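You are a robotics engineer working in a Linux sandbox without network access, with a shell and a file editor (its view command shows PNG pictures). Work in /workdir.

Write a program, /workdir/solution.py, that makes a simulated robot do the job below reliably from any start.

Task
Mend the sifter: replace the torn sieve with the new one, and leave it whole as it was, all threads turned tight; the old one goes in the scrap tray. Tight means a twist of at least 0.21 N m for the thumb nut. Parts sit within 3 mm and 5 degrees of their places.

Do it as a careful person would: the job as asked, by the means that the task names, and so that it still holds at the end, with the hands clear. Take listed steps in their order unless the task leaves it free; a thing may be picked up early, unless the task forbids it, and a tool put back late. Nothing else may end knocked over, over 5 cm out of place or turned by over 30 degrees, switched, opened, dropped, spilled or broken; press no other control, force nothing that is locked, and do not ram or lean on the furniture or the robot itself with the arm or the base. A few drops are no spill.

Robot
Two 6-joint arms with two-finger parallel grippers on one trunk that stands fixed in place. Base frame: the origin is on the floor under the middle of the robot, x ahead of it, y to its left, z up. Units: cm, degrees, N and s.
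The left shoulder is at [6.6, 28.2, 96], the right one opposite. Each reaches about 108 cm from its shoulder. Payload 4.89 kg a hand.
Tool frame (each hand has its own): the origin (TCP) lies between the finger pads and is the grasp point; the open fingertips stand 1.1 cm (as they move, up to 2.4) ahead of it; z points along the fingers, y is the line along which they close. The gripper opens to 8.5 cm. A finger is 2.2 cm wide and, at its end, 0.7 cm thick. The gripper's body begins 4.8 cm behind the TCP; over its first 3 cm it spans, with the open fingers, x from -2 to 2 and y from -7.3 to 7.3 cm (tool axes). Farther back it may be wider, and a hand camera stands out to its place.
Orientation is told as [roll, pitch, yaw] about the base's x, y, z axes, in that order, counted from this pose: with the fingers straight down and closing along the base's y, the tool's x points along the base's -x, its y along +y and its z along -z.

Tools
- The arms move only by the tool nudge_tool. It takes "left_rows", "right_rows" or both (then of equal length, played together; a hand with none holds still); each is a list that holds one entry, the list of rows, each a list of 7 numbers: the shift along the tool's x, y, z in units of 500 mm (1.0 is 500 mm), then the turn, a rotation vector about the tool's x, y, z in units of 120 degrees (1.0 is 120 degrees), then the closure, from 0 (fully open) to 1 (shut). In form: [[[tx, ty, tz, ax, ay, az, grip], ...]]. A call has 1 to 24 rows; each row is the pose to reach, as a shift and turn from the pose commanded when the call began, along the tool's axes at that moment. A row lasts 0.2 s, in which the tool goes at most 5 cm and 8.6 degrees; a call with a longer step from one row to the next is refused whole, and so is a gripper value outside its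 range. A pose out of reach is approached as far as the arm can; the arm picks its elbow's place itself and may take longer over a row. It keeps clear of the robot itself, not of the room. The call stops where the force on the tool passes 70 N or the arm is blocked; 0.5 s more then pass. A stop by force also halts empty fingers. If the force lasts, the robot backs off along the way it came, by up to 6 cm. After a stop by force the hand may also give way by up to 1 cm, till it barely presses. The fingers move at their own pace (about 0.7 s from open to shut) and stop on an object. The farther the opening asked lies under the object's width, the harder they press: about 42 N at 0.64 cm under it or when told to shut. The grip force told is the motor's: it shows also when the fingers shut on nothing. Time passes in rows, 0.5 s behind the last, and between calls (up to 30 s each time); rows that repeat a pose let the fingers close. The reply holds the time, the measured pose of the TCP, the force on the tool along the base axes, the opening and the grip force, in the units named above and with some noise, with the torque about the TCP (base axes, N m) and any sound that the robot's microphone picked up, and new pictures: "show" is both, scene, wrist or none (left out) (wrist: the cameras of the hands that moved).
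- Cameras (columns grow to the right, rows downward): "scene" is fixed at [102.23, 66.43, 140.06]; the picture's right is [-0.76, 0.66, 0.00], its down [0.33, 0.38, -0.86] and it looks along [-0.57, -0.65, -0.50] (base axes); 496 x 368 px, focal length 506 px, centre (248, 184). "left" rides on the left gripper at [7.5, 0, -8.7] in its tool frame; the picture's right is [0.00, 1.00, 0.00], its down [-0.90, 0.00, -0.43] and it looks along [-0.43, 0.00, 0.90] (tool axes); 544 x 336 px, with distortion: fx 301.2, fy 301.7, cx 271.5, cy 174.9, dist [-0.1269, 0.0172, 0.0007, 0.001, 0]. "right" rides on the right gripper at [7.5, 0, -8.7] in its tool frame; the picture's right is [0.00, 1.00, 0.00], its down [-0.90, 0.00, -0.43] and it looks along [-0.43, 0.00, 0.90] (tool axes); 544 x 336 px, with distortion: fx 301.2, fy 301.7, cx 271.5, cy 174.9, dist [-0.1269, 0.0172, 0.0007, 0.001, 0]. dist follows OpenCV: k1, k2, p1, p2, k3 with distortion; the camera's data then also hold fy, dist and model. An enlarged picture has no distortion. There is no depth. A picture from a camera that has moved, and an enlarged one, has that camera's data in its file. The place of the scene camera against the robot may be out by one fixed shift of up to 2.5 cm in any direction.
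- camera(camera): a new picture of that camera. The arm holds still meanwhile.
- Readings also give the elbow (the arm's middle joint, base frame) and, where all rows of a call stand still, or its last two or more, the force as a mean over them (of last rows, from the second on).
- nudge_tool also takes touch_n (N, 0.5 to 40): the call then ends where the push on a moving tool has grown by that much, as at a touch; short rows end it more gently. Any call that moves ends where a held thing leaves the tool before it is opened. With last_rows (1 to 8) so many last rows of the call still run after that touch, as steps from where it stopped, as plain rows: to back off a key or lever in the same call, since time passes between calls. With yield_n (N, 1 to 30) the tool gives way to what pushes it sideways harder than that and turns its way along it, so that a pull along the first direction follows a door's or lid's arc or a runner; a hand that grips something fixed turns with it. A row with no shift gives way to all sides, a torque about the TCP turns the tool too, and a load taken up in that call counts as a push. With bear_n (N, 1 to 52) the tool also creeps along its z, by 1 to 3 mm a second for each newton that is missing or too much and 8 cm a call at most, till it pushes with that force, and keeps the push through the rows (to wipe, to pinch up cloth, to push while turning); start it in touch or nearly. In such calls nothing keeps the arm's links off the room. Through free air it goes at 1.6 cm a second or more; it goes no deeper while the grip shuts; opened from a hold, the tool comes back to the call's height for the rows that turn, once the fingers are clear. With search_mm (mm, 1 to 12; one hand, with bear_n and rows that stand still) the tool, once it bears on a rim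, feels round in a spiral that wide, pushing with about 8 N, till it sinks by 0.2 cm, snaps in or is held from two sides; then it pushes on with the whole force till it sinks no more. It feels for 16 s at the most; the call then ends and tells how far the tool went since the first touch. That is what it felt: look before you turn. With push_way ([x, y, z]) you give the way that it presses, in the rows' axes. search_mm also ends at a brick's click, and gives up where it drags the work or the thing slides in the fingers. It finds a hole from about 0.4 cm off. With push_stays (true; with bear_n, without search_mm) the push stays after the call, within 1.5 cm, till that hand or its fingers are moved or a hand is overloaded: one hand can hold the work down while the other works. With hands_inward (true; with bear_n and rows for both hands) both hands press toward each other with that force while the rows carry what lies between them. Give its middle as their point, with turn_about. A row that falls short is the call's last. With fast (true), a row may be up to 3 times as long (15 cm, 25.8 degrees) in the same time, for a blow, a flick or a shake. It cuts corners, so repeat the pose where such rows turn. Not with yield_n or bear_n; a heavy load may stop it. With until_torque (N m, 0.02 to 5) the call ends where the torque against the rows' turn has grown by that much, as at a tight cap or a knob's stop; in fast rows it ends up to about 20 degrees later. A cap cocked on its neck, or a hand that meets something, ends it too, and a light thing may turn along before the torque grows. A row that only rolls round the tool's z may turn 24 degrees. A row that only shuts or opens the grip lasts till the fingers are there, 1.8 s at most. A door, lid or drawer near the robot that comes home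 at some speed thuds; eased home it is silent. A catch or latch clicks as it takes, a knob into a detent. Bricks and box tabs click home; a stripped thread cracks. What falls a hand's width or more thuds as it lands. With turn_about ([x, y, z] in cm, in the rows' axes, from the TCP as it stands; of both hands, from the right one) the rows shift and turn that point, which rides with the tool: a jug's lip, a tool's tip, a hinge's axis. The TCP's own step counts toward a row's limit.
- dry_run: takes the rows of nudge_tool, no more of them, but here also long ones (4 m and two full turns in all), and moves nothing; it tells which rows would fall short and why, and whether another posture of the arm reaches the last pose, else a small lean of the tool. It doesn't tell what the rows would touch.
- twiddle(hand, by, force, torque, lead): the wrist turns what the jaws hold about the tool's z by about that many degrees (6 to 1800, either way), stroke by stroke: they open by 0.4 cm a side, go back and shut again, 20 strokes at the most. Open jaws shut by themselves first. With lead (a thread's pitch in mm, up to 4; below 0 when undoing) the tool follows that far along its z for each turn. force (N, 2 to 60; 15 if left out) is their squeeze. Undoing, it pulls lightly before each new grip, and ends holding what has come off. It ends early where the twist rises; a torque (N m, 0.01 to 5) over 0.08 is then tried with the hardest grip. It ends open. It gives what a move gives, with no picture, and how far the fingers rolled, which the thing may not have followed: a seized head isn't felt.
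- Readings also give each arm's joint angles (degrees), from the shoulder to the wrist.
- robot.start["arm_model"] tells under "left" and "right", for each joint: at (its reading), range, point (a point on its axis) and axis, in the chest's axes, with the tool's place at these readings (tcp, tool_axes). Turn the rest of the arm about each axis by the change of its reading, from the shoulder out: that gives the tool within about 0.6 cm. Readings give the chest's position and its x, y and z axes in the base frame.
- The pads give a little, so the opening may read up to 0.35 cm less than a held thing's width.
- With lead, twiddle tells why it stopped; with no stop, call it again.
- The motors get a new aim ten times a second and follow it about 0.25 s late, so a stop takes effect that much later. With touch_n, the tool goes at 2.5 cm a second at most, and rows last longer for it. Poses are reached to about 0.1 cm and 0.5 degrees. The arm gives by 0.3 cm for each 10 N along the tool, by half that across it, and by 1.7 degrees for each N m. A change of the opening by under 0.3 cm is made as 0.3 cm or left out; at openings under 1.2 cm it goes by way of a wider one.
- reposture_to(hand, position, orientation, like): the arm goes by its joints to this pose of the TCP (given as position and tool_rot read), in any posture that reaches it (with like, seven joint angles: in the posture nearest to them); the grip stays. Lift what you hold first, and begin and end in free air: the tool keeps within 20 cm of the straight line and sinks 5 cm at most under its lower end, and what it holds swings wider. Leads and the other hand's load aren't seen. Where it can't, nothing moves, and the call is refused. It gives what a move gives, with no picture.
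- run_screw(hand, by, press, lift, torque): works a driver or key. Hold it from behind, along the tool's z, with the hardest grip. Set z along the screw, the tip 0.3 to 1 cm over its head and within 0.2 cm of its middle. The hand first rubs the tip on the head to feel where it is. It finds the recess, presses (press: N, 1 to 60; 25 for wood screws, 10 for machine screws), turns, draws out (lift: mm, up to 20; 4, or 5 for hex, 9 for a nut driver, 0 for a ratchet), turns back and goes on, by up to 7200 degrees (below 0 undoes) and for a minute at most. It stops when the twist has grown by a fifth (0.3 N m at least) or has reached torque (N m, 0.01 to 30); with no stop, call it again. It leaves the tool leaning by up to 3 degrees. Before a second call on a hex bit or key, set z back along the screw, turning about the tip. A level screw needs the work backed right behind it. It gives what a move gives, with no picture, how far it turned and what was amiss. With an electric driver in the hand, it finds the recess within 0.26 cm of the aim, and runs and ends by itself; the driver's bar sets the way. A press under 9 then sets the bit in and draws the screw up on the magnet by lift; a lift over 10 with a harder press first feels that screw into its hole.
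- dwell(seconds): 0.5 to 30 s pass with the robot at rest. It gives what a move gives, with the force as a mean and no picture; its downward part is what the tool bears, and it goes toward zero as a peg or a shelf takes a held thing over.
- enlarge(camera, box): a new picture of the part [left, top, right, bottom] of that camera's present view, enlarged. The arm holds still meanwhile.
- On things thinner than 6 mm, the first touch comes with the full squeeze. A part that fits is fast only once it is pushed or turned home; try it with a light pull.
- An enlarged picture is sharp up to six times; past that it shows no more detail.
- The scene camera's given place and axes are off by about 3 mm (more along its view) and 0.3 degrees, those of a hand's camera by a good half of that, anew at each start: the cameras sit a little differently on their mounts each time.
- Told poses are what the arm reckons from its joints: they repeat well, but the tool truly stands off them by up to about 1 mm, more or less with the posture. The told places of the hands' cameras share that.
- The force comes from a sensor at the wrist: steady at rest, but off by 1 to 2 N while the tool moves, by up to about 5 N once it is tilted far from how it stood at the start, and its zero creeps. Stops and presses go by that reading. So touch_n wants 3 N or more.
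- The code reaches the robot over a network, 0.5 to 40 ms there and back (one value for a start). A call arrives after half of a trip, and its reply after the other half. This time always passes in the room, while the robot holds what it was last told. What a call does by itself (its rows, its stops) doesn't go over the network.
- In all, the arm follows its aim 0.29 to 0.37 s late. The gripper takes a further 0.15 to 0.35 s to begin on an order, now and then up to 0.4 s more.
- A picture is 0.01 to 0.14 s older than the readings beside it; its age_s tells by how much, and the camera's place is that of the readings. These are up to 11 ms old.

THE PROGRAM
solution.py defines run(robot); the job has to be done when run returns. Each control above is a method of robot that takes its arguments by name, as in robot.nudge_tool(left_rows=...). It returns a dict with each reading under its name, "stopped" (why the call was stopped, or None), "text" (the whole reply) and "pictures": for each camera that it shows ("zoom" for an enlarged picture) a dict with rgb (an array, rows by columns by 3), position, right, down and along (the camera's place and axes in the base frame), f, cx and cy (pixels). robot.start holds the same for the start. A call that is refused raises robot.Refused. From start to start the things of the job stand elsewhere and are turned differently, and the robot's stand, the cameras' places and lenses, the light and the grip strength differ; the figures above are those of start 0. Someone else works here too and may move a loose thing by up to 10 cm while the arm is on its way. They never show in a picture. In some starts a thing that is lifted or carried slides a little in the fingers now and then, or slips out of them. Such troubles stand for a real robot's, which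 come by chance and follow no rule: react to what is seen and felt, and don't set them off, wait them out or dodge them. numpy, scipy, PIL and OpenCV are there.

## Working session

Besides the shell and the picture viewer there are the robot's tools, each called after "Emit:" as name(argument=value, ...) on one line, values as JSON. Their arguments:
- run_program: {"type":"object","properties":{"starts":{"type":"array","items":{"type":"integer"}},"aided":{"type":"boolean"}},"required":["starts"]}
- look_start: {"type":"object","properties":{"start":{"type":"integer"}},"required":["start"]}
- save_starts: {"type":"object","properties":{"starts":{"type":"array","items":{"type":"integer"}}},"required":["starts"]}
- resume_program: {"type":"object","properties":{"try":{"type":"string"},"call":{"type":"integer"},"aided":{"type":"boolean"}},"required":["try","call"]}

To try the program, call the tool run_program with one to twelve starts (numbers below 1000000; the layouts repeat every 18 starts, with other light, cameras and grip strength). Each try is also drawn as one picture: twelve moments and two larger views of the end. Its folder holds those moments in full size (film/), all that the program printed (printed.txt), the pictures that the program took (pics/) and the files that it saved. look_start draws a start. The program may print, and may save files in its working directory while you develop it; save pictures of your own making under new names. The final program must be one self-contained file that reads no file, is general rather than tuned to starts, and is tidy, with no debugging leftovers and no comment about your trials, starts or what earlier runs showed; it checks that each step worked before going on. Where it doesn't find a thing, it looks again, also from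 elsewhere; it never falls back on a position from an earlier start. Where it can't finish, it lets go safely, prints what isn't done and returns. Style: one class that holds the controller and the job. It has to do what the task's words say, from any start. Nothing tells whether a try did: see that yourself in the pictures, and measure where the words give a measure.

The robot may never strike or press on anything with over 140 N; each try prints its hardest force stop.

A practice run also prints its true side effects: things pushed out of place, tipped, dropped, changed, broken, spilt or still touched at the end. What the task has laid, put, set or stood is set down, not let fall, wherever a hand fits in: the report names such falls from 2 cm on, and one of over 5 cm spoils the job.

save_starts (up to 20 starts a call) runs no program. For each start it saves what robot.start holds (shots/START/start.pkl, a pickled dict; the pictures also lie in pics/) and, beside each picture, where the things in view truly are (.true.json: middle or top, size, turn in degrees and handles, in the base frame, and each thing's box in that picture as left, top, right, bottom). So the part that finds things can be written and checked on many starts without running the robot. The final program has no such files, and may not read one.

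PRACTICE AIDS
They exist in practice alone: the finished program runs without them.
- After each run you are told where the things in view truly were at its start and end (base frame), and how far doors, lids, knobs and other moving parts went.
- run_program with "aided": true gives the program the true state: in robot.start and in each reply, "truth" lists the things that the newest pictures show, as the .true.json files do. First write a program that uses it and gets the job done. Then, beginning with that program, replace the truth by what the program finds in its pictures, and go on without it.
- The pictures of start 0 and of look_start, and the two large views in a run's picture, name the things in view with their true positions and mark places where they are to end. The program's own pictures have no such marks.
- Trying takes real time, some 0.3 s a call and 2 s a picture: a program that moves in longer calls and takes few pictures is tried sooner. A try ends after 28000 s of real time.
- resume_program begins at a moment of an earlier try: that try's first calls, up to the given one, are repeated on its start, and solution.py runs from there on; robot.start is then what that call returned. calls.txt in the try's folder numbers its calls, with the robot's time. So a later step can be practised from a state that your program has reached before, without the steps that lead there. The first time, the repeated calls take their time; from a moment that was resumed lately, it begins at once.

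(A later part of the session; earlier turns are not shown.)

Emit:
run_program(starts=[8000,8001,8002,8003,8004,8005,8006,8007,8008,8009,8010,8011])

```text
start 8000: the program ran to its end; ended at 858 s after 489 calls; force stops 0; side effects: none; picture: runs/053_start8000/film.png
truly, at the start (base frame, cm): sifter stand middle [64.7, 14.8, 86.0], turned 3.0 degrees; sieve pan middle [64.7, 14.8, 79.7], turned 3.0 degrees; blue sieve middle [64.7, 14.8, 82.9], turned 3.0 degrees; new sieve middle [42.6, 26.3, 77.9], turned -178.0 degrees; red sieve middle [64.7, 14.8, 89.3], turned 3.0 degrees; sieve lid middle [64.7, 14.8, 92.2], turned 3.0 degrees; clamp bar middle [64.7, 14.8, 94.4], turned 3.0 degrees; thumb nut middle [56.7, 14.3, 95.9], turned 3.0 degrees; thumb nut middle [72.6, 15.2, 95.9], turned 3.0 degrees; torn sieve middle [64.7, 14.8, 86.1], turned 3.0 degrees; scrap tray top [79.9, -5.0, 76.4], turned -45.0 degrees
truly, at the end (base frame, cm): sifter stand middle [64.6, 14.6, 86.0], turned 3.0 degrees; sieve pan middle [64.5, 14.7, 79.7], turned 4.0 degrees; blue sieve middle [64.5, 14.7, 82.9], turned 4.0 degrees; new sieve middle [64.5, 14.6, 86.1], turned -175.0 degrees; red sieve middle [64.5, 14.6, 89.3], turned 3.0 degrees; sieve lid middle [64.5, 14.6, 92.2], turned 25.0 degrees; clamp bar middle [64.6, 14.6, 94.4], turned 3.0 degrees; thumb nut middle [56.6, 14.2, 95.9], turned 92.0 degrees; thumb nut middle [72.6, 15.0, 95.9], turned 93.0 degrees; torn sieve middle [79.5, -5.0, 78.3], turned -24.0 degrees; scrap tray top [79.9, -5.0, 76.4], turned -45.0 degrees

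start 8001: the program ran to its end; ended at 1081 s after 570 calls; force stops 0; side effects: none; picture: runs/053_start8001/film.png
truly, at the start (base frame, cm): sifter stand middle [86.1, 20.0, 86.0], turned -79.0 degrees; sieve pan middle [86.1, 20.0, 79.7], turned -79.0 degrees; blue sieve middle [86.1, 20.0, 82.9], turned -79.0 degrees; new sieve middle [66.0, 31.1, 77.9], turned 165.0 degrees; red sieve middle [86.1, 20.0, 89.3], turned -79.0 degrees; sieve lid middle [86.1, 20.0, 92.2], turned -79.0 degrees; clamp bar middle [86.1, 20.0, 94.4], turned -79.0 degrees; thumb nut middle [84.5, 27.9, 95.9], turned -79.0 degrees; thumb nut middle [87.6, 12.2, 95.9], turned -79.0 degrees; torn sieve middle [86.1, 20.0, 86.1], turned -79.0 degrees; scrap tray top [94.0, -5.0, 76.4], turned -45.0 degrees
truly, at the end (base frame, cm): sifter stand middle [86.6, 20.2, 86.0], turned -83.0 degrees; sieve pan middle [86.7, 20.3, 79.7], turned -83.0 degrees; blue sieve middle [86.7, 20.2, 82.9], turned -83.0 degrees; new sieve middle [86.7, 20.2, 86.1], turned 82.0 degrees; red sieve middle [86.7, 20.2, 89.3], turned -82.0 degrees; sieve lid middle [86.7, 20.2, 92.2], turned 176.0 degrees; clamp bar middle [86.6, 20.3, 94.4], turned -83.0 degrees; thumb nut middle [85.6, 28.2, 95.9], turned -2.0 degrees; thumb nut middle [87.6, 12.3, 95.9], turned -101.0 degrees; torn sieve middle [93.8, -5.2, 78.3], turned -55.0 degrees; scrap tray top [94.0, -5.0, 76.4], turned -45.0 degrees

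start 8002: the program ran to its end; ended at 912 s after 491 calls; force stops 0; side effects: none; picture: runs/053_start8002/film.png
truly, at the start (base frame, cm): sifter stand middle [68.3, 19.0, 86.0], turned -4.0 degrees; sieve pan middle [68.3, 19.0, 79.7], turned -4.0 degrees; blue sieve middle [68.3, 19.0, 82.9], turned -4.0 degrees; new sieve middle [58.0, 35.9, 77.9], turned -125.0 degrees; red sieve middle [68.3, 19.0, 89.3], turned -4.0 degrees; sieve lid middle [68.3, 19.0, 92.2], turned -4.0 degrees; clamp bar middle [68.3, 19.0, 94.4], turned -4.0 degrees; thumb nut middle [60.3, 19.6, 95.9], turned -4.0 degrees; thumb nut middle [76.3, 18.4, 95.9], turned -4.0 degrees; torn sieve middle [68.3, 19.0, 86.1], turned -4.0 degrees; scrap tray top [83.4, -1.4, 76.4], turned -45.0 degrees
truly, at the end (base frame, cm): sifter stand middle [68.3, 19.0, 86.0], turned -5.0 degrees; sieve pan middle [68.2, 19.0, 79.7], turned -5.0 degrees; blue sieve middle [68.2, 19.0, 82.9], turned -5.0 degrees; new sieve middle [68.2, 19.0, 86.2], turned -129.0 degrees; red sieve middle [68.3, 18.9, 89.4], turned -6.0 degrees; sieve lid middle [68.3, 18.9, 92.2], turned -5.0 degrees; clamp bar middle [68.3, 18.9, 94.5], turned -5.0 degrees; thumb nut middle [60.3, 19.7, 96.0], turned 106.0 degrees; thumb nut middle [76.3, 18.3, 95.9], turned 73.0 degrees; torn sieve middle [83.3, -1.5, 78.3], turned -35.0 degrees; scrap tray top [83.4, -1.4, 76.4], turned -45.0 degrees

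start 8003: the program ran to its end; ended at 1030 s after 532 calls; force stops 0; side effects: none; picture: runs/053_start8003/film.png
truly, at the start (base frame, cm): sifter stand middle [76.6, -0.6, 86.0], turned -30.0 degrees; sieve pan middle [76.6, -0.6, 79.7], turned -30.0 degrees; blue sieve middle [76.6, -0.6, 82.9], turned -30.0 degrees; new sieve middle [55.2, 19.7, 77.9], turned 25.0 degrees; red sieve middle [76.6, -0.6, 89.3], turned -30.0 degrees; sieve lid middle [76.6, -0.6, 92.2], turned -30.0 degrees; clamp bar middle [76.6, -0.6, 94.4], turned -30.0 degrees; thumb nut middle [69.7, 3.4, 95.9], turned -30.0 degrees; thumb nut middle [83.6, -4.7, 95.9], turned -30.0 degrees; torn sieve middle [76.6, -0.6, 86.1], turned -30.0 degrees; scrap tray top [94.0, -19.1, 76.4], turned -45.0 degrees
truly, at the end (base frame, cm): sifter stand middle [76.7, -0.6, 86.0], turned -28.0 degrees; sieve pan middle [76.7, -0.5, 79.7], turned -29.0 degrees; blue sieve middle [76.7, -0.5, 82.9], turned -29.0 degrees; new sieve middle [76.7, -0.5, 86.1], turned -2.0 degrees; red sieve middle [76.7, -0.5, 89.3], turned -29.0 degrees; sieve lid middle [76.8, -0.4, 92.2], turned -28.0 degrees; clamp bar middle [76.7, -0.6, 94.5], turned -28.0 degrees; thumb nut middle [69.7, 3.2, 96.0], turned 52.0 degrees; thumb nut middle [83.8, -4.4, 96.0], turned 85.0 degrees; torn sieve middle [93.8, -19.2, 78.3], turned -24.0 degrees; scrap tray top [94.0, -19.1, 76.4], turned -45.0 degrees

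start 8004: the program ran to its end; ended at 924 s after 507 calls; force stops 0; side effects: none; picture: runs/053_start8004/film.png
truly, at the start (base frame, cm): sifter stand middle [75.9, 15.8, 86.0], turned -59.0 degrees; sieve pan middle [75.9, 15.8, 79.7], turned -59.0 degrees; blue sieve middle [75.9, 15.8, 82.9], turned -59.0 degrees; new sieve middle [63.8, 34.9, 77.9], turned -14.0 degrees; red sieve middle [75.9, 15.8, 89.3], turned -59.0 degrees; sieve lid middle [75.9, 15.8, 92.2], turned -59.0 degrees; clamp bar middle [75.9, 15.8, 94.4], turned -59.0 degrees; thumb nut middle [71.7, 22.7, 95.9], turned -59.0 degrees; thumb nut middle [80.0, 9.0, 95.9], turned -59.0 degrees; torn sieve middle [75.9, 15.8, 86.1], turned -59.0 degrees; scrap tray top [94.0, -12.0, 76.4], turned -45.0 degrees
truly, at the end (base frame, cm): sifter stand middle [75.8, 16.1, 86.0], turned -59.0 degrees; sieve pan middle [75.7, 16.1, 79.7], turned -59.0 degrees; blue sieve middle [75.7, 16.1, 82.9], turned -59.0 degrees; new sieve middle [75.7, 16.1, 86.1], turned -74.0 degrees; red sieve middle [75.7, 16.1, 89.3], turned -58.0 degrees; sieve lid middle [75.8, 16.1, 92.2], turned -59.0 degrees; clamp bar middle [75.7, 16.1, 94.4], turned -59.0 degrees; thumb nut middle [71.6, 22.9, 95.9], turned 23.0 degrees; thumb nut middle [79.9, 9.2, 95.9], turned 26.0 degrees; torn sieve middle [92.6, -13.5, 78.3], turned -66.0 degrees; scrap tray top [93.5, -12.4, 76.4], turned -46.0 degrees

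start 8005: the program ran to its end; ended at 969 s after 521 calls; force stops 0; side effects: none; picture: runs/053_start8005/film.png
truly, at the start (base frame, cm): sifter stand middle [69.8, -0.8, 86.0], turned -80.0 degrees; sieve pan middle [69.8, -0.8, 79.7], turned -80.0 degrees; blue sieve middle [69.8, -0.8, 82.9], turned -80.0 degrees; new sieve middle [54.5, 25.2, 77.9], turned 78.0 degrees; red sieve middle [69.8, -0.8, 89.3], turned -80.0 degrees; sieve lid middle [69.8, -0.8, 92.2], turned -80.0 degrees; clamp bar middle [69.8, -0.8, 94.4], turned -80.0 degrees; thumb nut middle [68.3, 7.0, 95.9], turned -80.0 degrees; thumb nut middle [71.2, -8.7, 95.9], turned -80.0 degrees; torn sieve middle [69.8, -0.8, 86.1], turned -80.0 degrees; scrap tray top [90.5, -15.6, 76.4], turned -45.0 degrees
truly, at the end (base frame, cm): sifter stand middle [69.6, -1.0, 86.0], turned -80.0 degrees; sieve pan middle [69.6, -1.0, 79.7], turned -81.0 degrees; blue sieve middle [69.6, -1.0, 82.9], turned -80.0 degrees; new sieve middle [69.6, -1.0, 86.1], turned -8.0 degrees; red sieve middle [69.6, -1.0, 89.4], turned -80.0 degrees; sieve lid middle [69.6, -0.9, 92.2], turned -80.0 degrees; clamp bar middle [69.6, -1.0, 94.5], turned 100.0 degrees; thumb nut middle [68.2, 6.9, 96.0], turned 29.0 degrees; thumb nut middle [71.0, -8.9, 95.9], turned 4.0 degrees; torn sieve middle [90.4, -15.6, 78.3], turned 5.0 degrees; scrap tray top [90.5, -15.6, 76.4], turned -45.0 degrees

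start 8006: the program ran to its end; ended at 934 s after 499 calls; force stops 0; side effects: none; picture: runs/053_start8006/film.png
truly, at the start (base frame, cm): sifter stand middle [77.5, 10.8, 86.0], turned -86.0 degrees; sieve pan middle [77.5, 10.8, 79.7], turned -86.0 degrees; blue sieve middle [77.5, 10.8, 82.9], turned -86.0 degrees; new sieve middle [63.2, 28.4, 77.9], turned 38.0 degrees; red sieve middle [77.5, 10.8, 89.3], turned -86.0 degrees; sieve lid middle [77.5, 10.8, 92.2], turned -86.0 degrees; clamp bar middle [77.5, 10.8, 94.4], turned -86.0 degrees; thumb nut middle [77.1, 18.8, 95.9], turned -86.0 degrees; thumb nut middle [78.0, 2.8, 95.9], turned -86.0 degrees; torn sieve middle [77.5, 10.8, 86.1], turned -86.0 degrees; scrap tray top [87.0, -12.0, 76.4], turned -45.0 degrees
truly, at the end (base frame, cm): sifter stand middle [77.5, 10.6, 86.0], turned -85.0 degrees; sieve pan middle [77.5, 10.5, 79.7], turned -85.0 degrees; blue sieve middle [77.5, 10.5, 82.9], turned -85.0 degrees; new sieve middle [77.5, 10.5, 86.1], turned 49.0 degrees; red sieve middle [77.5, 10.5, 89.3], turned -84.0 degrees; sieve lid middle [77.6, 10.5, 92.2], turned -86.0 degrees; clamp bar middle [77.5, 10.6, 94.4], turned -85.0 degrees; thumb nut middle [76.8, 18.6, 95.9], turned 0.0 degrees; thumb nut middle [78.1, 2.6, 95.9], turned -106.0 degrees; torn sieve middle [86.7, -12.2, 78.3], turned -132.0 degrees; scrap tray top [87.0, -12.0, 76.4], turned -45.0 degrees

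start 8007: the program ran to its end; ended at 941 s after 518 calls; force stops 0; side effects: none; picture: runs/053_start8007/film.png
truly, at the start (base frame, cm): sifter stand middle [72.0, 5.2, 86.0], turned -81.0 degrees; sieve pan middle [72.0, 5.2, 79.7], turned -81.0 degrees; blue sieve middle [72.0, 5.2, 82.9], turned -81.0 degrees; new sieve middle [57.8, 24.4, 77.9], turned 155.0 degrees; red sieve middle [72.0, 5.2, 89.3], turned -81.0 degrees; sieve lid middle [72.0, 5.2, 92.2], turned -81.0 degrees; clamp bar middle [72.0, 5.2, 94.4], turned -81.0 degrees; thumb nut middle [70.7, 13.1, 95.9], turned -81.0 degrees; thumb nut middle [73.3, -2.7, 95.9], turned -81.0 degrees; torn sieve middle [72.0, 5.2, 86.1], turned -81.0 degrees; scrap tray top [94.0, -12.0, 76.4], turned -45.0 degrees
truly, at the end (base frame, cm): sifter stand middle [71.8, 5.0, 86.0], turned -79.0 degrees; sieve pan middle [71.7, 5.0, 79.7], turned -79.0 degrees; blue sieve middle [71.7, 5.0, 82.9], turned -79.0 degrees; new sieve middle [71.7, 5.0, 86.2], turned 80.0 degrees; red sieve middle [71.7, 4.9, 89.4], turned -73.0 degrees; sieve lid middle [71.7, 5.0, 92.3], turned -71.0 degrees; clamp bar middle [71.7, 5.0, 94.5], turned -79.0 degrees; thumb nut middle [70.2, 12.9, 95.9], turned 18.0 degrees; thumb nut middle [73.4, -2.8, 96.0], turned 33.0 degrees; torn sieve middle [93.9, -12.0, 78.3], turned -76.0 degrees; scrap tray top [94.0, -12.0, 76.4], turned -45.0 degrees

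start 8008: the program ran to its end; ended at 968 s after 521 calls; force stops 0; side effects: none; picture: runs/053_start8008/film.png
truly, at the start (base frame, cm): sifter stand middle [64.6, 2.9, 86.0], turned -18.0 degrees; sieve pan middle [64.6, 2.9, 79.7], turned -18.0 degrees; blue sieve middle [64.6, 2.9, 82.9], turned -18.0 degrees; new sieve middle [56.8, 32.6, 77.9], turned -139.0 degrees; red sieve middle [64.6, 2.9, 89.3], turned -18.0 degrees; sieve lid middle [64.6, 2.9, 92.2], turned -18.0 degrees; clamp bar middle [64.6, 2.9, 94.4], turned -18.0 degrees; thumb nut middle [57.0, 5.3, 95.9], turned -18.0 degrees; thumb nut middle [72.2, 0.5, 95.9], turned -18.0 degrees; torn sieve middle [64.6, 2.9, 86.1], turned -18.0 degrees; scrap tray top [83.4, -8.5, 76.4], turned -45.0 degrees
truly, at the end (base frame, cm): sifter stand middle [64.5, 2.9, 86.0], turned -19.0 degrees; sieve pan middle [64.5, 2.8, 79.7], turned -19.0 degrees; blue sieve middle [64.5, 2.8, 82.9], turned -19.0 degrees; new sieve middle [64.5, 2.8, 86.1], turned -156.0 degrees; red sieve middle [64.5, 2.8, 89.3], turned -20.0 degrees; sieve lid middle [64.5, 2.9, 92.2], turned -19.0 degrees; clamp bar middle [64.6, 2.8, 94.5], turned -19.0 degrees; thumb nut middle [56.9, 5.5, 96.0], turned 94.0 degrees; thumb nut middle [72.1, 0.2, 96.0], turned -101.0 degrees; torn sieve middle [83.2, -8.7, 78.3], turned -4.0 degrees; scrap tray top [83.4, -8.5, 76.4], turned -45.0 degrees

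start 8009: the program ran to its end; ended at 1172 s after 626 calls; force stops 0; side effects: none; picture: runs/053_start8009/film.png
truly, at the start (base frame, cm): sifter stand middle [79.7, 4.4, 86.0], turned -51.0 degrees; sieve pan middle [79.7, 4.4, 79.7], turned -51.0 degrees; blue sieve middle [79.7, 4.4, 82.9], turned -51.0 degrees; new sieve middle [82.7, 24.7, 77.9], turned 7.0 degrees; red sieve middle [79.7, 4.4, 89.3], turned -51.0 degrees; sieve lid middle [79.7, 4.4, 92.2], turned -51.0 degrees; clamp bar middle [79.7, 4.4, 94.4], turned -51.0 degrees; thumb nut middle [74.6, 10.6, 95.9], turned -51.0 degrees; thumb nut middle [84.7, -1.8, 95.9], turned -51.0 degrees; torn sieve middle [79.7, 4.4, 86.1], turned -51.0 degrees; scrap tray top [101.1, -12.0, 76.4], turned -45.0 degrees
truly, at the end (base frame, cm): sifter stand middle [80.0, 3.9, 86.0], turned -52.0 degrees; sieve pan middle [79.9, 3.9, 79.7], turned -52.0 degrees; blue sieve middle [79.9, 3.9, 82.9], turned -52.0 degrees; new sieve middle [79.9, 3.9, 86.2], turned -42.0 degrees; red sieve middle [79.9, 3.9, 89.4], turned -50.0 degrees; sieve lid middle [79.9, 4.0, 92.3], turned -55.0 degrees; clamp bar middle [79.9, 3.8, 94.5], turned -53.0 degrees; thumb nut middle [75.1, 10.2, 95.9], turned 66.0 degrees; thumb nut middle [84.8, -2.5, 96.0], turned 55.0 degrees; torn sieve middle [100.8, -12.1, 78.3], turned -28.0 degrees; scrap tray top [101.1, -12.0, 76.4], turned -45.0 degrees

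start 8010: the program ran to its end; ended at 907 s after 499 calls; force stops 0; side effects: none; picture: runs/053_start8010/film.png
truly, at the start (base frame, cm): sifter stand middle [55.7, 17.3, 86.0], turned -62.0 degrees; sieve pan middle [55.7, 17.3, 79.7], turned -62.0 degrees; blue sieve middle [55.7, 17.3, 82.9], turned -62.0 degrees; new sieve middle [36.6, 32.4, 77.9], turned -114.0 degrees; red sieve middle [55.7, 17.3, 89.3], turned -62.0 degrees; sieve lid middle [55.7, 17.3, 92.2], turned -62.0 degrees; clamp bar middle [55.7, 17.3, 94.4], turned -62.0 degrees; thumb nut middle [51.8, 24.4, 95.9], turned -62.0 degrees; thumb nut middle [59.5, 10.3, 95.9], turned -62.0 degrees; torn sieve middle [55.7, 17.3, 86.1], turned -62.0 degrees; scrap tray top [79.9, -5.0, 76.4], turned -45.0 degrees
truly, at the end (base frame, cm): sifter stand middle [55.6, 17.1, 86.0], turned -59.0 degrees; sieve pan middle [55.5, 17.1, 79.7], turned -59.0 degrees; blue sieve middle [55.5, 17.1, 82.9], turned -59.0 degrees; new sieve middle [55.5, 17.1, 86.2], turned -174.0 degrees; red sieve middle [55.6, 17.1, 89.4], turned -61.0 degrees; sieve lid middle [55.6, 17.1, 92.3], turned -60.0 degrees; clamp bar middle [55.6, 17.0, 94.5], turned -59.0 degrees; thumb nut middle [51.4, 23.9, 95.9], turned 43.0 degrees; thumb nut middle [59.7, 10.2, 96.0], turned 44.0 degrees; torn sieve middle [79.9, -4.6, 78.3], turned -35.0 degrees; scrap tray top [79.9, -5.0, 76.4], turned -45.0 degrees

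start 8011: the program ran to its end; ended at 1016 s after 544 calls; force stops 0; side effects: none; picture: runs/053_start8011/film.png
truly, at the start (base frame, cm): sifter stand middle [83.1, 21.3, 86.0], turned -122.0 degrees; sieve pan middle [83.1, 21.3, 79.7], turned -122.0 degrees; blue sieve middle [83.1, 21.3, 82.9], turned -122.0 degrees; new sieve middle [60.6, 24.7, 77.9], turned 167.0 degrees; red sieve middle [83.1, 21.3, 89.3], turned -122.0 degrees; sieve lid middle [83.1, 21.3, 92.2], turned -122.0 degrees; clamp bar middle [83.1, 21.3, 94.4], turned -122.0 degrees; thumb nut middle [87.4, 28.1, 95.9], turned -122.0 degrees; thumb nut middle [78.8, 14.6, 95.9], turned -122.0 degrees; torn sieve middle [83.1, 21.3, 86.1], turned -122.0 degrees; scrap tray top [94.0, -12.0, 76.4], turned -45.0 degrees
truly, at the end (base frame, cm): sifter stand middle [83.2, 21.4, 86.0], turned -122.0 degrees; sieve pan middle [83.1, 21.4, 79.7], turned -122.0 degrees; blue sieve middle [83.1, 21.4, 82.9], turned -122.0 degrees; new sieve middle [83.1, 21.4, 86.1], turned -136.0 degrees; red sieve middle [83.1, 21.4, 89.4], turned -84.0 degrees; sieve lid middle [83.2, 21.4, 92.3], turned -43.0 degrees; clamp bar middle [83.2, 21.5, 94.4], turned -122.0 degrees; thumb nut middle [87.4, 28.2, 95.9], turned -41.0 degrees; thumb nut middle [79.0, 14.6, 95.9], turned -29.0 degrees; torn sieve middle [93.7, -12.1, 78.3], turned -106.0 degrees; scrap tray top [94.0, -12.0, 76.4], turned -45.0 degrees
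```

```bash
cd /workdir; for d in runs/053_*; do echo "$d $(grep -c '^Done' $d/log.txt) $(grep -h '^Trying\|^Giving' $d/log.txt | cut -c16-120 | tr '\n' ';')"; done; grep -h "is_caught" runs/053_*/log.txt | grep -c True;  grep -h "is_caught" runs/053_*/log.txt | grep -c False
```

```text
runs/053_start8000 13  put on the lid: the lid is not where it was;
runs/053_start8001 13  put on the lid: the lid is not where it was;
runs/053_start8002 13  put on the clamp bar: the clamp bar is not where it was;
runs/053_start8003 13  take off the clamp bar: the clamp bar has slipped out of the fingers; screw the first nut tight: the first nut has slipped out of the fingers;
runs/053_start8004 13 
runs/053_start8005 13  put on the new sieve: the new sieve is not where it was; put on the clamp bar: the clamp bar has slipped out of the fingers;
runs/053_start8006 13 
runs/053_start8007 13 
runs/053_start8008 13  screw the second nut tight: the fingers have missed the second nut;
runs/053_start8009 13 
runs/053_start8010 13 
runs/053_start8011 13  put on the upper sieve: the upper sieve is not where it was; put on the lid: the lid has slipped out of the fingers;
49
24
```

```bash
cd /workdir; n=$(grep -n "have missed" runs/053_start8008/log.txt | cut -d: -f1); sed -n "$((n-5)),$((n))p" runs/053_start8008/log.txt | cut -c1-200; grep FOUND runs/053_start8008/log.txt | cut -c1-200; grep -h -B3 -A0 "slipped" runs/053_start8003/log.txt | cut -c1-200; grep -h FOUND runs/053_start8003/log.txt | cut -c1-200; grep -h "set_stand" runs/053_start8003/log.txt | sed -n 14p
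```

```text
Done: screw the first nut tight
  CK 427 screw the second nut tight
   770.1 c429 detect(view104 nut <61.94 21.11 77.60|0.0 0.0 160.0> 1.50 False) -> ((<61.93 21.13 77.60|0.0 0.0 160.0>,0.99)) 
   778.0 c431 lower(<61.93 21.13 78.80|0.0 0.0 160.0>) -> 0.04 <61.93 21.10 78.84|0.1 -0.1 160.1> F[-0.7, 0.1, 0.2] T0.01 w4.60/0
   784.4 c435 release() -> None <61.98 21.04 92.65|-0.3 -0.1 160.1> F[-0.9, -0.6, -0.2] T0.0 w3.91/0
Trying again to screw the second nut tight: the fingers have missed the second nut
  FOUND second nut nut <54.93 22.15 77.71|-1.3 2.9 -0.2> views 105-106 47s 
   325.3 GAUGE clamp bar <-0.06 -0.02 0.01|-0.1 0.2 -0.0> q0.91/0.91 w2.60 v41 bias<-0.14 0.03 0.21|-0.2 0.2 -0.1>
   329.6 c178 lift() -> None <76.59 -0.67 100.35|0.1 -0.2 -29.5> F[-1.1, -0.9, -1.2] T-0.02 w2.60/17
      c179 NOTE ['heard: thud', 'stopped in row 6 (left hand): the held thing left the tool; the commanded pose is now the measured one']
Trying again to take off the clamp bar: the clamp bar has slipped out of the fingers
--
   677.6 GAUGE first nut <0.02 0.00 0.01|0.2 0.1 -0.3> q0.97/0.97 w3.00 v91 bias<-0.01 0.03 0.01|0.7 -0.6 -0.3>
   682.3 c363 lift() -> None <61.94 9.96 85.43|-0.2 -0.1 -19.7> F[-0.6, -1.0, -1.9] T-0.04 w3.00/19
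      c364 NOTE ['heard: thud', 'stopped in row 7 (left hand): the held thing left the tool; the commanded pose is now the measured one']
Trying again to screw the first nut tight: the first nut has slipped out of the fingers
  FOUND clamp bar bar <85.34 17.25 77.40|0.0 0.0 -37.9> views 42-43 65s 
  FOUND first nut nut <63.06 8.59 77.60|0.0 0.0 0.0> views 92-93 47s 
   650.3 c343 set_stand(<76.55 -0.64 0.00|0.0 0.0 -29.2>) -> None 
```

Emit:
run_program(starts=[8012,8013,8014,8015,8016,8017,8018,8019,8020,8021,8022,8023])

```text
start 8012: the program ran to its end; ended at 879 s after 488 calls; force stops 0; side effects: none; picture: runs/054_start8012/film.png
truly, at the start (base frame, cm): sifter stand middle [66.5, 19.6, 86.0], turned -53.0 degrees; sieve pan middle [66.5, 19.6, 79.7], turned -53.0 degrees; blue sieve middle [66.5, 19.6, 82.9], turned -53.0 degrees; new sieve middle [50.2, 37.3, 77.9], turned 60.0 degrees; red sieve middle [66.5, 19.6, 89.3], turned -53.0 degrees; sieve lid middle [66.5, 19.6, 92.2], turned -53.0 degrees; clamp bar middle [66.5, 19.6, 94.4], turned -53.0 degrees; thumb nut middle [61.7, 26.0, 95.9], turned -53.0 degrees; thumb nut middle [71.4, 13.3, 95.9], turned -53.0 degrees; torn sieve middle [66.5, 19.6, 86.1], turned -53.0 degrees; scrap tray top [87.0, -5.0, 76.4], turned -45.0 degrees
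truly, at the end (base frame, cm): sifter stand middle [66.3, 19.6, 86.0], turned -52.0 degrees; sieve pan middle [66.2, 19.6, 79.7], turned -52.0 degrees; blue sieve middle [66.2, 19.6, 82.9], turned -52.0 degrees; new sieve middle [66.2, 19.6, 86.1], turned 7.0 degrees; red sieve middle [66.2, 19.6, 89.3], turned -53.0 degrees; sieve lid middle [66.2, 19.6, 92.2], turned -52.0 degrees; clamp bar middle [66.3, 19.7, 94.4], turned -53.0 degrees; thumb nut middle [61.5, 26.0, 95.9], turned 30.0 degrees; thumb nut middle [71.2, 13.3, 95.9], turned 32.0 degrees; torn sieve middle [86.6, -5.0, 78.3], turned -95.0 degrees

start 8013: the program ran to its end; ended at 912 s after 494 calls; force stops 0; side effects: none; picture: runs/054_start8013/film.png
truly, at the start (base frame, cm): sifter stand middle [56.5, 10.3, 86.0], turned -14.0 degrees; sieve pan middle [56.5, 10.3, 79.7], turned -14.0 degrees; blue sieve middle [56.5, 10.3, 82.9], turned -14.0 degrees; new sieve middle [68.1, 35.9, 77.9], turned -71.0 degrees; red sieve middle [56.5, 10.3, 89.3], turned -14.0 degrees; sieve lid middle [56.5, 10.3, 92.2], turned -14.0 degrees; clamp bar middle [56.5, 10.3, 94.4], turned -14.0 degrees; thumb nut middle [48.7, 12.2, 95.9], turned -14.0 degrees; thumb nut middle [64.3, 8.4, 95.9], turned -14.0 degrees; torn sieve middle [56.5, 10.3, 86.1], turned -14.0 degrees; scrap tray top [79.9, -5.0, 76.4], turned -45.0 degrees
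truly, at the end (base frame, cm): sifter stand middle [56.5, 10.2, 86.0], turned -14.0 degrees; sieve pan middle [56.6, 10.1, 79.7], turned -15.0 degrees; blue sieve middle [56.6, 10.1, 82.9], turned -15.0 degrees; new sieve middle [56.6, 10.1, 86.2], turned -84.0 degrees; red sieve middle [56.6, 10.1, 89.4], turned -15.0 degrees; sieve lid middle [56.7, 10.1, 92.3], turned -11.0 degrees; clamp bar middle [56.6, 10.2, 94.5], turned -14.0 degrees; thumb nut middle [48.7, 12.1, 95.9], turned 90.0 degrees; thumb nut middle [64.3, 8.3, 96.0], turned 99.0 degrees; torn sieve middle [79.7, -4.9, 78.3], turned -36.0 degrees; scrap tray top [79.9, -5.0, 76.4], turned -45.0 degrees

start 8014: the program ran to its end; ended at 881 s after 483 calls; force stops 0; side effects: none; picture: runs/054_start8014/film.png
truly, at the start (base frame, cm): sifter stand middle [61.1, 11.4, 86.0], turned -112.0 degrees; sieve pan middle [61.1, 11.4, 79.7], turned -112.0 degrees; blue sieve middle [61.1, 11.4, 82.9], turned -112.0 degrees; new sieve middle [40.4, 22.3, 77.9], turned -3.0 degrees; red sieve middle [61.1, 11.4, 89.3], turned -112.0 degrees; sieve lid middle [61.1, 11.4, 92.2], turned -112.0 degrees; clamp bar middle [61.1, 11.4, 94.4], turned -112.0 degrees; thumb nut middle [64.1, 18.8, 95.9], turned -112.0 degrees; thumb nut middle [58.2, 3.9, 95.9], turned -112.0 degrees; torn sieve middle [61.1, 11.4, 86.1], turned -112.0 degrees; scrap tray top [79.9, -12.0, 76.4], turned -45.0 degrees
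truly, at the end (base frame, cm): sifter stand middle [61.0, 11.4, 86.0], turned -112.0 degrees; sieve pan middle [60.9, 11.4, 79.7], turned -113.0 degrees; blue sieve middle [60.9, 11.4, 82.9], turned -113.0 degrees; new sieve middle [60.9, 11.4, 86.1], turned 64.0 degrees; red sieve middle [60.9, 11.4, 89.4], turned -112.0 degrees; sieve lid middle [60.9, 11.4, 92.2], turned -112.0 degrees; clamp bar middle [61.0, 11.5, 94.4], turned -112.0 degrees; thumb nut middle [64.0, 18.8, 95.9], turned -26.0 degrees; thumb nut middle [58.0, 4.0, 95.9], turned -16.0 degrees; torn sieve middle [79.9, -11.6, 78.3], turned -174.0 degrees; scrap tray top [79.9, -12.0, 76.4], turned -45.0 degrees

start 8015: the program ran to its end; ended at 960 s after 503 calls; force stops 0; side effects: none; picture: runs/054_start8015/film.png
truly, at the start (base frame, cm): sifter stand middle [65.0, 9.4, 86.0], turned -31.0 degrees; sieve pan middle [65.0, 9.4, 79.7], turned -31.0 degrees; blue sieve middle [65.0, 9.4, 82.9], turned -31.0 degrees; new sieve middle [49.8, 29.5, 77.9], turned -17.0 degrees; red sieve middle [65.0, 9.4, 89.3], turned -31.0 degrees; sieve lid middle [65.0, 9.4, 92.2], turned -31.0 degrees; clamp bar middle [65.0, 9.4, 94.4], turned -31.0 degrees; thumb nut middle [58.1, 13.5, 95.9], turned -31.0 degrees; thumb nut middle [71.9, 5.3, 95.9], turned -31.0 degrees; torn sieve middle [65.0, 9.4, 86.1], turned -31.0 degrees; scrap tray top [87.0, -5.0, 76.4], turned -45.0 degrees
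truly, at the end (base frame, cm): sifter stand middle [64.8, 9.5, 86.0], turned -30.0 degrees; sieve pan middle [64.8, 9.5, 79.7], turned -30.0 degrees; blue sieve middle [64.8, 9.5, 82.9], turned -30.0 degrees; new sieve middle [64.8, 9.5, 86.1], turned -46.0 degrees; red sieve middle [64.8, 9.5, 89.3], turned -30.0 degrees; sieve lid middle [64.8, 9.6, 92.2], turned -26.0 degrees; clamp bar middle [64.8, 9.6, 94.4], turned -30.0 degrees; thumb nut middle [57.9, 13.5, 95.9], turned 56.0 degrees; thumb nut middle [71.7, 5.5, 95.9], turned 51.0 degrees; torn sieve middle [86.8, -5.0, 78.3], turned -96.0 degrees; scrap tray top [87.0, -5.0, 76.4], turned -45.0 degrees

start 8016: the program ran to its end; ended at 969 s after 531 calls; force stops 0; side effects: none; picture: runs/054_start8016/film.png
truly, at the start (base frame, cm): sifter stand middle [74.5, 17.3, 86.0], turned -101.0 degrees; sieve pan middle [74.5, 17.3, 79.7], turned -101.0 degrees; blue sieve middle [74.5, 17.3, 82.9], turned -101.0 degrees; new sieve middle [66.9, 40.7, 77.9], turned -91.0 degrees; red sieve middle [74.5, 17.3, 89.3], turned -101.0 degrees; sieve lid middle [74.5, 17.3, 92.2], turned -101.0 degrees; clamp bar middle [74.5, 17.3, 94.4], turned -101.0 degrees; thumb nut middle [76.0, 25.2, 95.9], turned -101.0 degrees; thumb nut middle [73.0, 9.5, 95.9], turned -101.0 degrees; torn sieve middle [74.5, 17.3, 86.1], turned -101.0 degrees; scrap tray top [101.1, -5.0, 76.4], turned -45.0 degrees
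truly, at the end (base frame, cm): sifter stand middle [74.5, 17.2, 86.0], turned -102.0 degrees; sieve pan middle [74.5, 17.1, 79.7], turned -103.0 degrees; blue sieve middle [74.5, 17.1, 82.9], turned -103.0 degrees; new sieve middle [74.5, 17.1, 86.1], turned -12.0 degrees; red sieve middle [74.5, 17.1, 89.4], turned -3.0 degrees; sieve lid middle [74.4, 17.1, 92.3], turned -102.0 degrees; clamp bar middle [74.5, 17.2, 94.4], turned -102.0 degrees; thumb nut middle [76.2, 25.0, 95.9], turned -15.0 degrees; thumb nut middle [72.9, 9.4, 95.9], turned -12.0 degrees; torn sieve middle [100.7, -5.3, 78.3], turned -138.0 degrees; scrap tray top [101.1, -5.0, 76.4], turned -45.0 degrees

start 8017: the program ran to its end; ended at 923 s after 526 calls; force stops 0; side effects: none; picture: runs/054_start8017/film.png
truly, at the start (base frame, cm): sifter stand middle [80.9, 12.7, 86.0], turned -100.0 degrees; sieve pan middle [80.9, 12.7, 79.7], turned -100.0 degrees; blue sieve middle [80.9, 12.7, 82.9], turned -100.0 degrees; new sieve middle [61.4, 25.7, 77.9], turned -5.0 degrees; red sieve middle [80.9, 12.7, 89.3], turned -100.0 degrees; sieve lid middle [80.9, 12.7, 92.2], turned -100.0 degrees; clamp bar middle [80.9, 12.7, 94.4], turned -100.0 degrees; thumb nut middle [82.3, 20.6, 95.9], turned -100.0 degrees; thumb nut middle [79.5, 4.8, 95.9], turned -100.0 degrees; torn sieve middle [80.9, 12.7, 86.1], turned -100.0 degrees; scrap tray top [101.1, -5.0, 76.4], turned -45.0 degrees
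truly, at the end (base frame, cm): sifter stand middle [80.9, 12.7, 86.0], turned -100.0 degrees; sieve pan middle [80.8, 12.6, 79.7], turned -101.0 degrees; blue sieve middle [80.8, 12.6, 82.9], turned -101.0 degrees; new sieve middle [80.8, 12.6, 86.1], turned 77.0 degrees; red sieve middle [80.8, 12.6, 89.4], turned -101.0 degrees; sieve lid middle [80.8, 12.7, 92.2], turned -99.0 degrees; clamp bar middle [80.9, 12.7, 94.4], turned -100.0 degrees; thumb nut middle [82.3, 20.5, 95.9], turned -16.0 degrees; thumb nut middle [79.5, 4.8, 95.9], turned -4.0 degrees; torn sieve middle [100.8, -5.1, 78.3], turned -135.0 degrees; scrap tray top [101.1, -5.0, 76.4], turned -45.0 degrees

start 8018: the program ran to its end; ended at 906 s after 488 calls; force stops 0; side effects: none; picture: runs/054_start8018/film.png
truly, at the start (base frame, cm): sifter stand middle [64.7, 14.8, 86.0], turned 3.0 degrees; sieve pan middle [64.7, 14.8, 79.7], turned 3.0 degrees; blue sieve middle [64.7, 14.8, 82.9], turned 3.0 degrees; new sieve middle [42.6, 26.3, 77.9], turned -178.0 degrees; red sieve middle [64.7, 14.8, 89.3], turned 3.0 degrees; sieve lid middle [64.7, 14.8, 92.2], turned 3.0 degrees; clamp bar middle [64.7, 14.8, 94.4], turned 3.0 degrees; thumb nut middle [56.7, 14.3, 95.9], turned 3.0 degrees; thumb nut middle [72.6, 15.2, 95.9], turned 3.0 degrees; torn sieve middle [64.7, 14.8, 86.1], turned 3.0 degrees; scrap tray top [79.9, -5.0, 76.4], turned -45.0 degrees
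truly, at the end (base frame, cm): sifter stand middle [64.7, 14.9, 86.0], turned 4.0 degrees; sieve pan middle [64.7, 14.8, 79.7], turned 4.0 degrees; blue sieve middle [64.7, 14.8, 82.9], turned 4.0 degrees; new sieve middle [64.7, 14.8, 86.1], turned -174.0 degrees; red sieve middle [64.7, 14.8, 89.3], turned 6.0 degrees; sieve lid middle [64.7, 14.7, 92.2], turned 4.0 degrees; clamp bar middle [64.6, 14.9, 94.4], turned 4.0 degrees; thumb nut middle [56.7, 14.4, 95.9], turned 89.0 degrees; thumb nut middle [72.6, 15.5, 95.9], turned 88.0 degrees; torn sieve middle [79.7, -5.0, 78.3], turned -14.0 degrees; scrap tray top [79.9, -5.0, 76.4], turned -45.0 degrees

start 8019: the program ran to its end; ended at 949 s after 518 calls; force stops 0; side effects: none; picture: runs/054_start8019/film.png
truly, at the start (base frame, cm): sifter stand middle [86.1, 20.0, 86.0], turned -79.0 degrees; sieve pan middle [86.1, 20.0, 79.7], turned -79.0 degrees; blue sieve middle [86.1, 20.0, 82.9], turned -79.0 degrees; new sieve middle [66.0, 31.1, 77.9], turned 165.0 degrees; red sieve middle [86.1, 20.0, 89.3], turned -79.0 degrees; sieve lid middle [86.1, 20.0, 92.2], turned -79.0 degrees; clamp bar middle [86.1, 20.0, 94.4], turned -79.0 degrees; thumb nut middle [84.5, 27.9, 95.9], turned -79.0 degrees; thumb nut middle [87.6, 12.2, 95.9], turned -79.0 degrees; torn sieve middle [86.1, 20.0, 86.1], turned -79.0 degrees; scrap tray top [94.0, -5.0, 76.4], turned -45.0 degrees
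truly, at the end (base frame, cm): sifter stand middle [86.1, 20.3, 86.0], turned -80.0 degrees; sieve pan middle [86.1, 20.4, 79.7], turned -81.0 degrees; blue sieve middle [86.1, 20.4, 82.9], turned -81.0 degrees; new sieve middle [86.1, 20.4, 86.1], turned 84.0 degrees; red sieve middle [86.1, 20.4, 89.3], turned -81.0 degrees; sieve lid middle [86.2, 20.4, 92.2], turned -78.0 degrees; clamp bar middle [86.1, 20.4, 94.4], turned -80.0 degrees; thumb nut middle [84.8, 28.2, 95.9], turned 6.0 degrees; thumb nut middle [87.5, 12.4, 95.9], turned 15.0 degrees; torn sieve middle [94.1, -5.3, 78.3], turned -56.0 degrees; scrap tray top [94.0, -5.0, 76.4], turned -45.0 degrees

start 8020: the program ran to its end; ended at 930 s after 494 calls; force stops 0; side effects: none; picture: runs/054_start8020/film.png
truly, at the start (base frame, cm): sifter stand middle [68.3, 19.0, 86.0], turned -4.0 degrees; sieve pan middle [68.3, 19.0, 79.7], turned -4.0 degrees; blue sieve middle [68.3, 19.0, 82.9], turned -4.0 degrees; new sieve middle [58.0, 35.9, 77.9], turned -125.0 degrees; red sieve middle [68.3, 19.0, 89.3], turned -4.0 degrees; sieve lid middle [68.3, 19.0, 92.2], turned -4.0 degrees; clamp bar middle [68.3, 19.0, 94.4], turned -4.0 degrees; thumb nut middle [60.3, 19.6, 95.9], turned -4.0 degrees; thumb nut middle [76.3, 18.4, 95.9], turned -4.0 degrees; torn sieve middle [68.3, 19.0, 86.1], turned -4.0 degrees; scrap tray top [83.4, -1.4, 76.4], turned -45.0 degrees
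truly, at the end (base frame, cm): sifter stand middle [68.1, 18.9, 86.0], turned -5.0 degrees; sieve pan middle [68.0, 18.9, 79.7], turned -5.0 degrees; blue sieve middle [68.0, 18.9, 82.9], turned -5.0 degrees; new sieve middle [68.0, 18.9, 86.2], turned -131.0 degrees; red sieve middle [68.0, 18.9, 89.4], turned -5.0 degrees; sieve lid middle [68.1, 18.9, 92.3], turned -5.0 degrees; clamp bar middle [68.1, 18.9, 94.5], turned -5.0 degrees; thumb nut middle [60.2, 19.6, 95.9], turned 95.0 degrees; thumb nut middle [76.1, 18.2, 96.0], turned 106.0 degrees; torn sieve middle [83.1, -1.6, 78.3], turned -35.0 degrees; scrap tray top [83.4, -1.4, 76.4], turned -45.0 degrees

start 8021: the program ran to its end; ended at 921 s after 522 calls; force stops 0; side effects: none; picture: runs/054_start8021/film.png
truly, at the start (base frame, cm): sifter stand middle [76.6, -0.6, 86.0], turned -30.0 degrees; sieve pan middle [76.6, -0.6, 79.7], turned -30.0 degrees; blue sieve middle [76.6, -0.6, 82.9], turned -30.0 degrees; new sieve middle [55.2, 19.7, 77.9], turned 25.0 degrees; red sieve middle [76.6, -0.6, 89.3], turned -30.0 degrees; sieve lid middle [76.6, -0.6, 92.2], turned -30.0 degrees; clamp bar middle [76.6, -0.6, 94.4], turned -30.0 degrees; thumb nut middle [69.7, 3.4, 95.9], turned -30.0 degrees; thumb nut middle [83.6, -4.7, 95.9], turned -30.0 degrees; torn sieve middle [76.6, -0.6, 86.1], turned -30.0 degrees; scrap tray top [94.0, -19.1, 76.4], turned -45.0 degrees
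truly, at the end (base frame, cm): sifter stand middle [77.0, -0.5, 86.0], turned -27.0 degrees; sieve pan middle [77.0, -0.5, 79.7], turned -27.0 degrees; blue sieve middle [77.0, -0.5, 82.9], turned -27.0 degrees; new sieve middle [77.0, -0.5, 86.2], turned -1.0 degrees; red sieve middle [77.0, -0.5, 89.4], turned 14.0 degrees; sieve lid middle [77.0, -0.5, 92.3], turned -25.0 degrees; clamp bar middle [77.0, -0.6, 94.5], turned -27.0 degrees; thumb nut middle [69.9, 3.1, 96.0], turned 87.0 degrees; thumb nut middle [84.2, -4.1, 96.0], turned -18.0 degrees; torn sieve middle [94.0, -19.2, 78.3], turned -25.0 degrees; scrap tray top [94.0, -19.1, 76.4], turned -45.0 degrees

start 8022: the program ran to its end; ended at 960 s after 516 calls; force stops 0; side effects: none; picture: runs/054_start8022/film.png
truly, at the start (base frame, cm): sifter stand middle [75.9, 15.8, 86.0], turned -59.0 degrees; sieve pan middle [75.9, 15.8, 79.7], turned -59.0 degrees; blue sieve middle [75.9, 15.8, 82.9], turned -59.0 degrees; new sieve middle [63.8, 34.9, 77.9], turned -14.0 degrees; red sieve middle [75.9, 15.8, 89.3], turned -59.0 degrees; sieve lid middle [75.9, 15.8, 92.2], turned -59.0 degrees; clamp bar middle [75.9, 15.8, 94.4], turned -59.0 degrees; thumb nut middle [71.7, 22.7, 95.9], turned -59.0 degrees; thumb nut middle [80.0, 9.0, 95.9], turned -59.0 degrees; torn sieve middle [75.9, 15.8, 86.1], turned -59.0 degrees; scrap tray top [94.0, -12.0, 76.4], turned -45.0 degrees
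truly, at the end (base frame, cm): sifter stand middle [75.8, 15.8, 86.0], turned -59.0 degrees; sieve pan middle [75.7, 15.7, 79.7], turned -59.0 degrees; blue sieve middle [75.7, 15.7, 82.9], turned -59.0 degrees; new sieve middle [75.7, 15.7, 86.1], turned -74.0 degrees; red sieve middle [75.7, 15.7, 89.3], turned -59.0 degrees; sieve lid middle [75.7, 15.7, 92.2], turned -63.0 degrees; clamp bar middle [75.8, 15.8, 94.4], turned -59.0 degrees; thumb nut middle [71.7, 22.7, 95.9], turned 24.0 degrees; thumb nut middle [79.9, 8.9, 95.9], turned 22.0 degrees; torn sieve middle [93.9, -12.0, 78.3], turned -95.0 degrees; scrap tray top [94.0, -12.0, 76.4], turned -45.0 degrees

start 8023: the program ran to its end; ended at 978 s after 529 calls; force stops 0; side effects: none; picture: runs/054_start8023/film.png
truly, at the start (base frame, cm): sifter stand middle [69.8, -0.8, 86.0], turned -80.0 degrees; sieve pan middle [69.8, -0.8, 79.7], turned -80.0 degrees; blue sieve middle [69.8, -0.8, 82.9], turned -80.0 degrees; new sieve middle [54.5, 25.2, 77.9], turned 78.0 degrees; red sieve middle [69.8, -0.8, 89.3], turned -80.0 degrees; sieve lid middle [69.8, -0.8, 92.2], turned -80.0 degrees; clamp bar middle [69.8, -0.8, 94.4], turned -80.0 degrees; thumb nut middle [68.3, 7.0, 95.9], turned -80.0 degrees; thumb nut middle [71.2, -8.7, 95.9], turned -80.0 degrees; torn sieve middle [69.8, -0.8, 86.1], turned -80.0 degrees; scrap tray top [90.5, -15.6, 76.4], turned -45.0 degrees
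truly, at the end (base frame, cm): sifter stand middle [69.6, -1.0, 86.0], turned -81.0 degrees; sieve pan middle [69.7, -1.0, 79.7], turned -81.0 degrees; blue sieve middle [69.7, -1.0, 82.9], turned -81.0 degrees; new sieve middle [69.7, -1.0, 86.1], turned -4.0 degrees; red sieve middle [69.7, -1.0, 89.4], turned -161.0 degrees; sieve lid middle [69.6, -0.9, 92.3], turned -75.0 degrees; clamp bar middle [69.6, -1.0, 94.5], turned -81.0 degrees; thumb nut middle [68.3, 6.9, 95.9], turned 5.0 degrees; thumb nut middle [70.9, -8.9, 96.0], turned 28.0 degrees; torn sieve middle [90.6, -15.3, 78.3], turned -85.0 degrees
```

```bash
cd /workdir; cat > dev/tr.sh <<'E'
for d in runs/$1_*; do f=$d/log.txt; [ -f $f ] || f=$d/printed.txt; echo "${d#*start} $(grep -c '^Done' $f) $(grep -h '^Trying\|^Giving\|^While\|^Traceback' $f | sed 's/Trying again to //' | cut -c1-110 | tr '\n' ';')"; done
E
sh dev/tr.sh 054
```

```text
8012 13 
8013 13 put on the upper sieve: the upper sieve is not where it was;
8014 13 
8015 13 
8016 13 put on the upper sieve: the upper sieve is not where it was;
8017 13 
8018 13 
8019 13 
8020 13 put on the new sieve: the new sieve does not go home;
8021 13 
8022 13 put on the clamp bar: the clamp bar has slipped out of the fingers;
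8023 13 put on the upper sieve: the upper sieve has slipped out of the fingers;
```

```bash
cd /workdir; f=runs/054_start8020/log.txt; n=$(grep -n "does not go home" $f | cut -d: -f1); sed -n "$((n-14)),$((n+12))p" $f | cut -c1-190
```

```text
   443.9 c229 detect(view53 torn sieve <83.09 -1.48 80.30|0.0 0.0 -35.1> 1.50 False) -> ((<83.01 -1.65 80.30|0.0 0.0 -35.1>,0.88)) 
   443.9 c229 confirm(torn sieve <83.09 -1.48 80.30|0.0 0.0 -35.1> 1.50) -> None 
Done: put the torn sieve in the tray
  CK 229 put on the new sieve
   449.2 c231 detect(view54 sieve <57.51 35.65 79.90|0.0 0.0 0.0> 1.50 False) -> ((<57.83 35.86 79.90|0.0 0.0 0.0>,0.91)) 
   452.9 c233 lower(<57.83 40.71 80.45|0.0 0.0 0.0>) -> -0.01 <57.78 40.71 80.44|0.2 -0.2 -0.2> F[-0.1, -1.0, 0.5] T0.02 w2.49/0
   454.6 c234 close_on(new sieve 0.00) -> None <57.77 40.72 80.43|0.2 -0.1 -0.2> F[-0.5, -0.6, 1.1] T0.01 w0.39/34
   454.6 GAUGE new sieve <0.08 -0.01 0.04|-0.2 0.1 0.2> q0.93/0.93 w0.39 v55 bias<0.13 -0.07 0.03|0.0 -0.0 0.2>
   460.2 c238 lift() -> None <57.80 40.74 94.01|0.1 0.1 -0.2> F[-0.4, -0.9, -2.1] T0.0 w0.39/34
   465.7 c241 detect(view56 sieve <67.77 18.84 84.90|0.0 0.0 -4.2> 1.50 False) -> ((<67.96 18.80 84.90|0.0 0.0 -4.2>,0.95)) 
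   467.9 GAUGE new sieve <0.02 0.00 -0.03|0.3 0.2 -0.0> q0.95/0.95 w0.39 v57 
   478.2 c246 lower(<68.24 23.65 88.63|-0.1 -0.3 -4.4> 1.50 1.20) -> 0.62 <68.26 23.65 89.25|-0.5 0.1 -4.7> F[0.6, -1.1, 0.1] T0.03 w0.39/34
   480.0 GAUGE new sieve <-0.03 0.01 0.06|-0.5 0.3 0.0> q0.96/0.96 w0.39 v58 
   480.0 c248 set_down(<67.96 18.80 88.10|0.0 0.0 -4.2> 0.70) -> 0.75 <68.26 23.64 89.23|-0.3 0.1 -4.7> F[0.7, -0.9, 0.5] T0.03 w0.39/34
Trying again to put on the new sieve: the new sieve does not go home
   486.3 c252 detect(view59 sieve <67.96 18.80 84.90|0.0 0.0 -4.2> 1.50 False) -> ((<67.98 18.82 84.90|0.0 0.0 -4.2>,0.96)) 
   488.5 GAUGE new sieve <0.03 -0.01 -0.06|0.4 0.1 -0.0> q0.95/0.95 w0.39 v60 
   499.7 c257 lower(<68.40 23.65 88.65|0.0 -0.6 -4.4> 1.50 1.20) -> 0.03 <68.39 23.58 88.68|0.0 -0.6 -4.6> F[-0.3, -0.9, 0.3] T0.03 w0.39/34
   499.7 GAUGE new sieve <0.02 -0.01 0.05|-0.2 -0.1 0.0> q0.96/0.96 w0.39 v61 
   499.7 c258 set_down(<68.13 18.81 88.10|0.0 0.0 -4.2> 0.70) -> 0.10 <68.39 23.58 88.68|0.0 -0.6 -4.6> F[-0.3, -0.9, 0.3] T0.03 w0.39/34
   504.5 c261 release() -> None <68.43 23.62 100.19|0.0 -0.6 -4.6> F[-0.4, -1.1, -0.6] T0.0 w1.68/0
   504.5 c262 detect(view62 sieve <67.98 18.82 88.10|0.0 0.0 -4.2> 1.50 False) -> ((<67.99 18.82 88.10|0.0 0.0 -4.2>,0.99)) 
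   504.5 c262 confirm(new sieve <67.98 18.82 88.10|0.0 0.0 -4.2> 0.30) -> None 
Done: put on the new sieve
  CK 262 put on the upper sieve
   507.8 c264 detect(view63 sieve <46.92 25.95 79.90|0.0 0.0 0.0> 1.50 False) -> ((<46.88 25.97 79.90|0.0 0.0 0.0>,0.88)) 
   511.6 c266 lower(<46.88 30.82 80.45|0.0 0.0 0.0>) -> 0.06 <46.92 30.79 80.51|0.1 -0.3 0.2> F[-0.3, -0.2, 0.1] T0.02 w2.49/0
```

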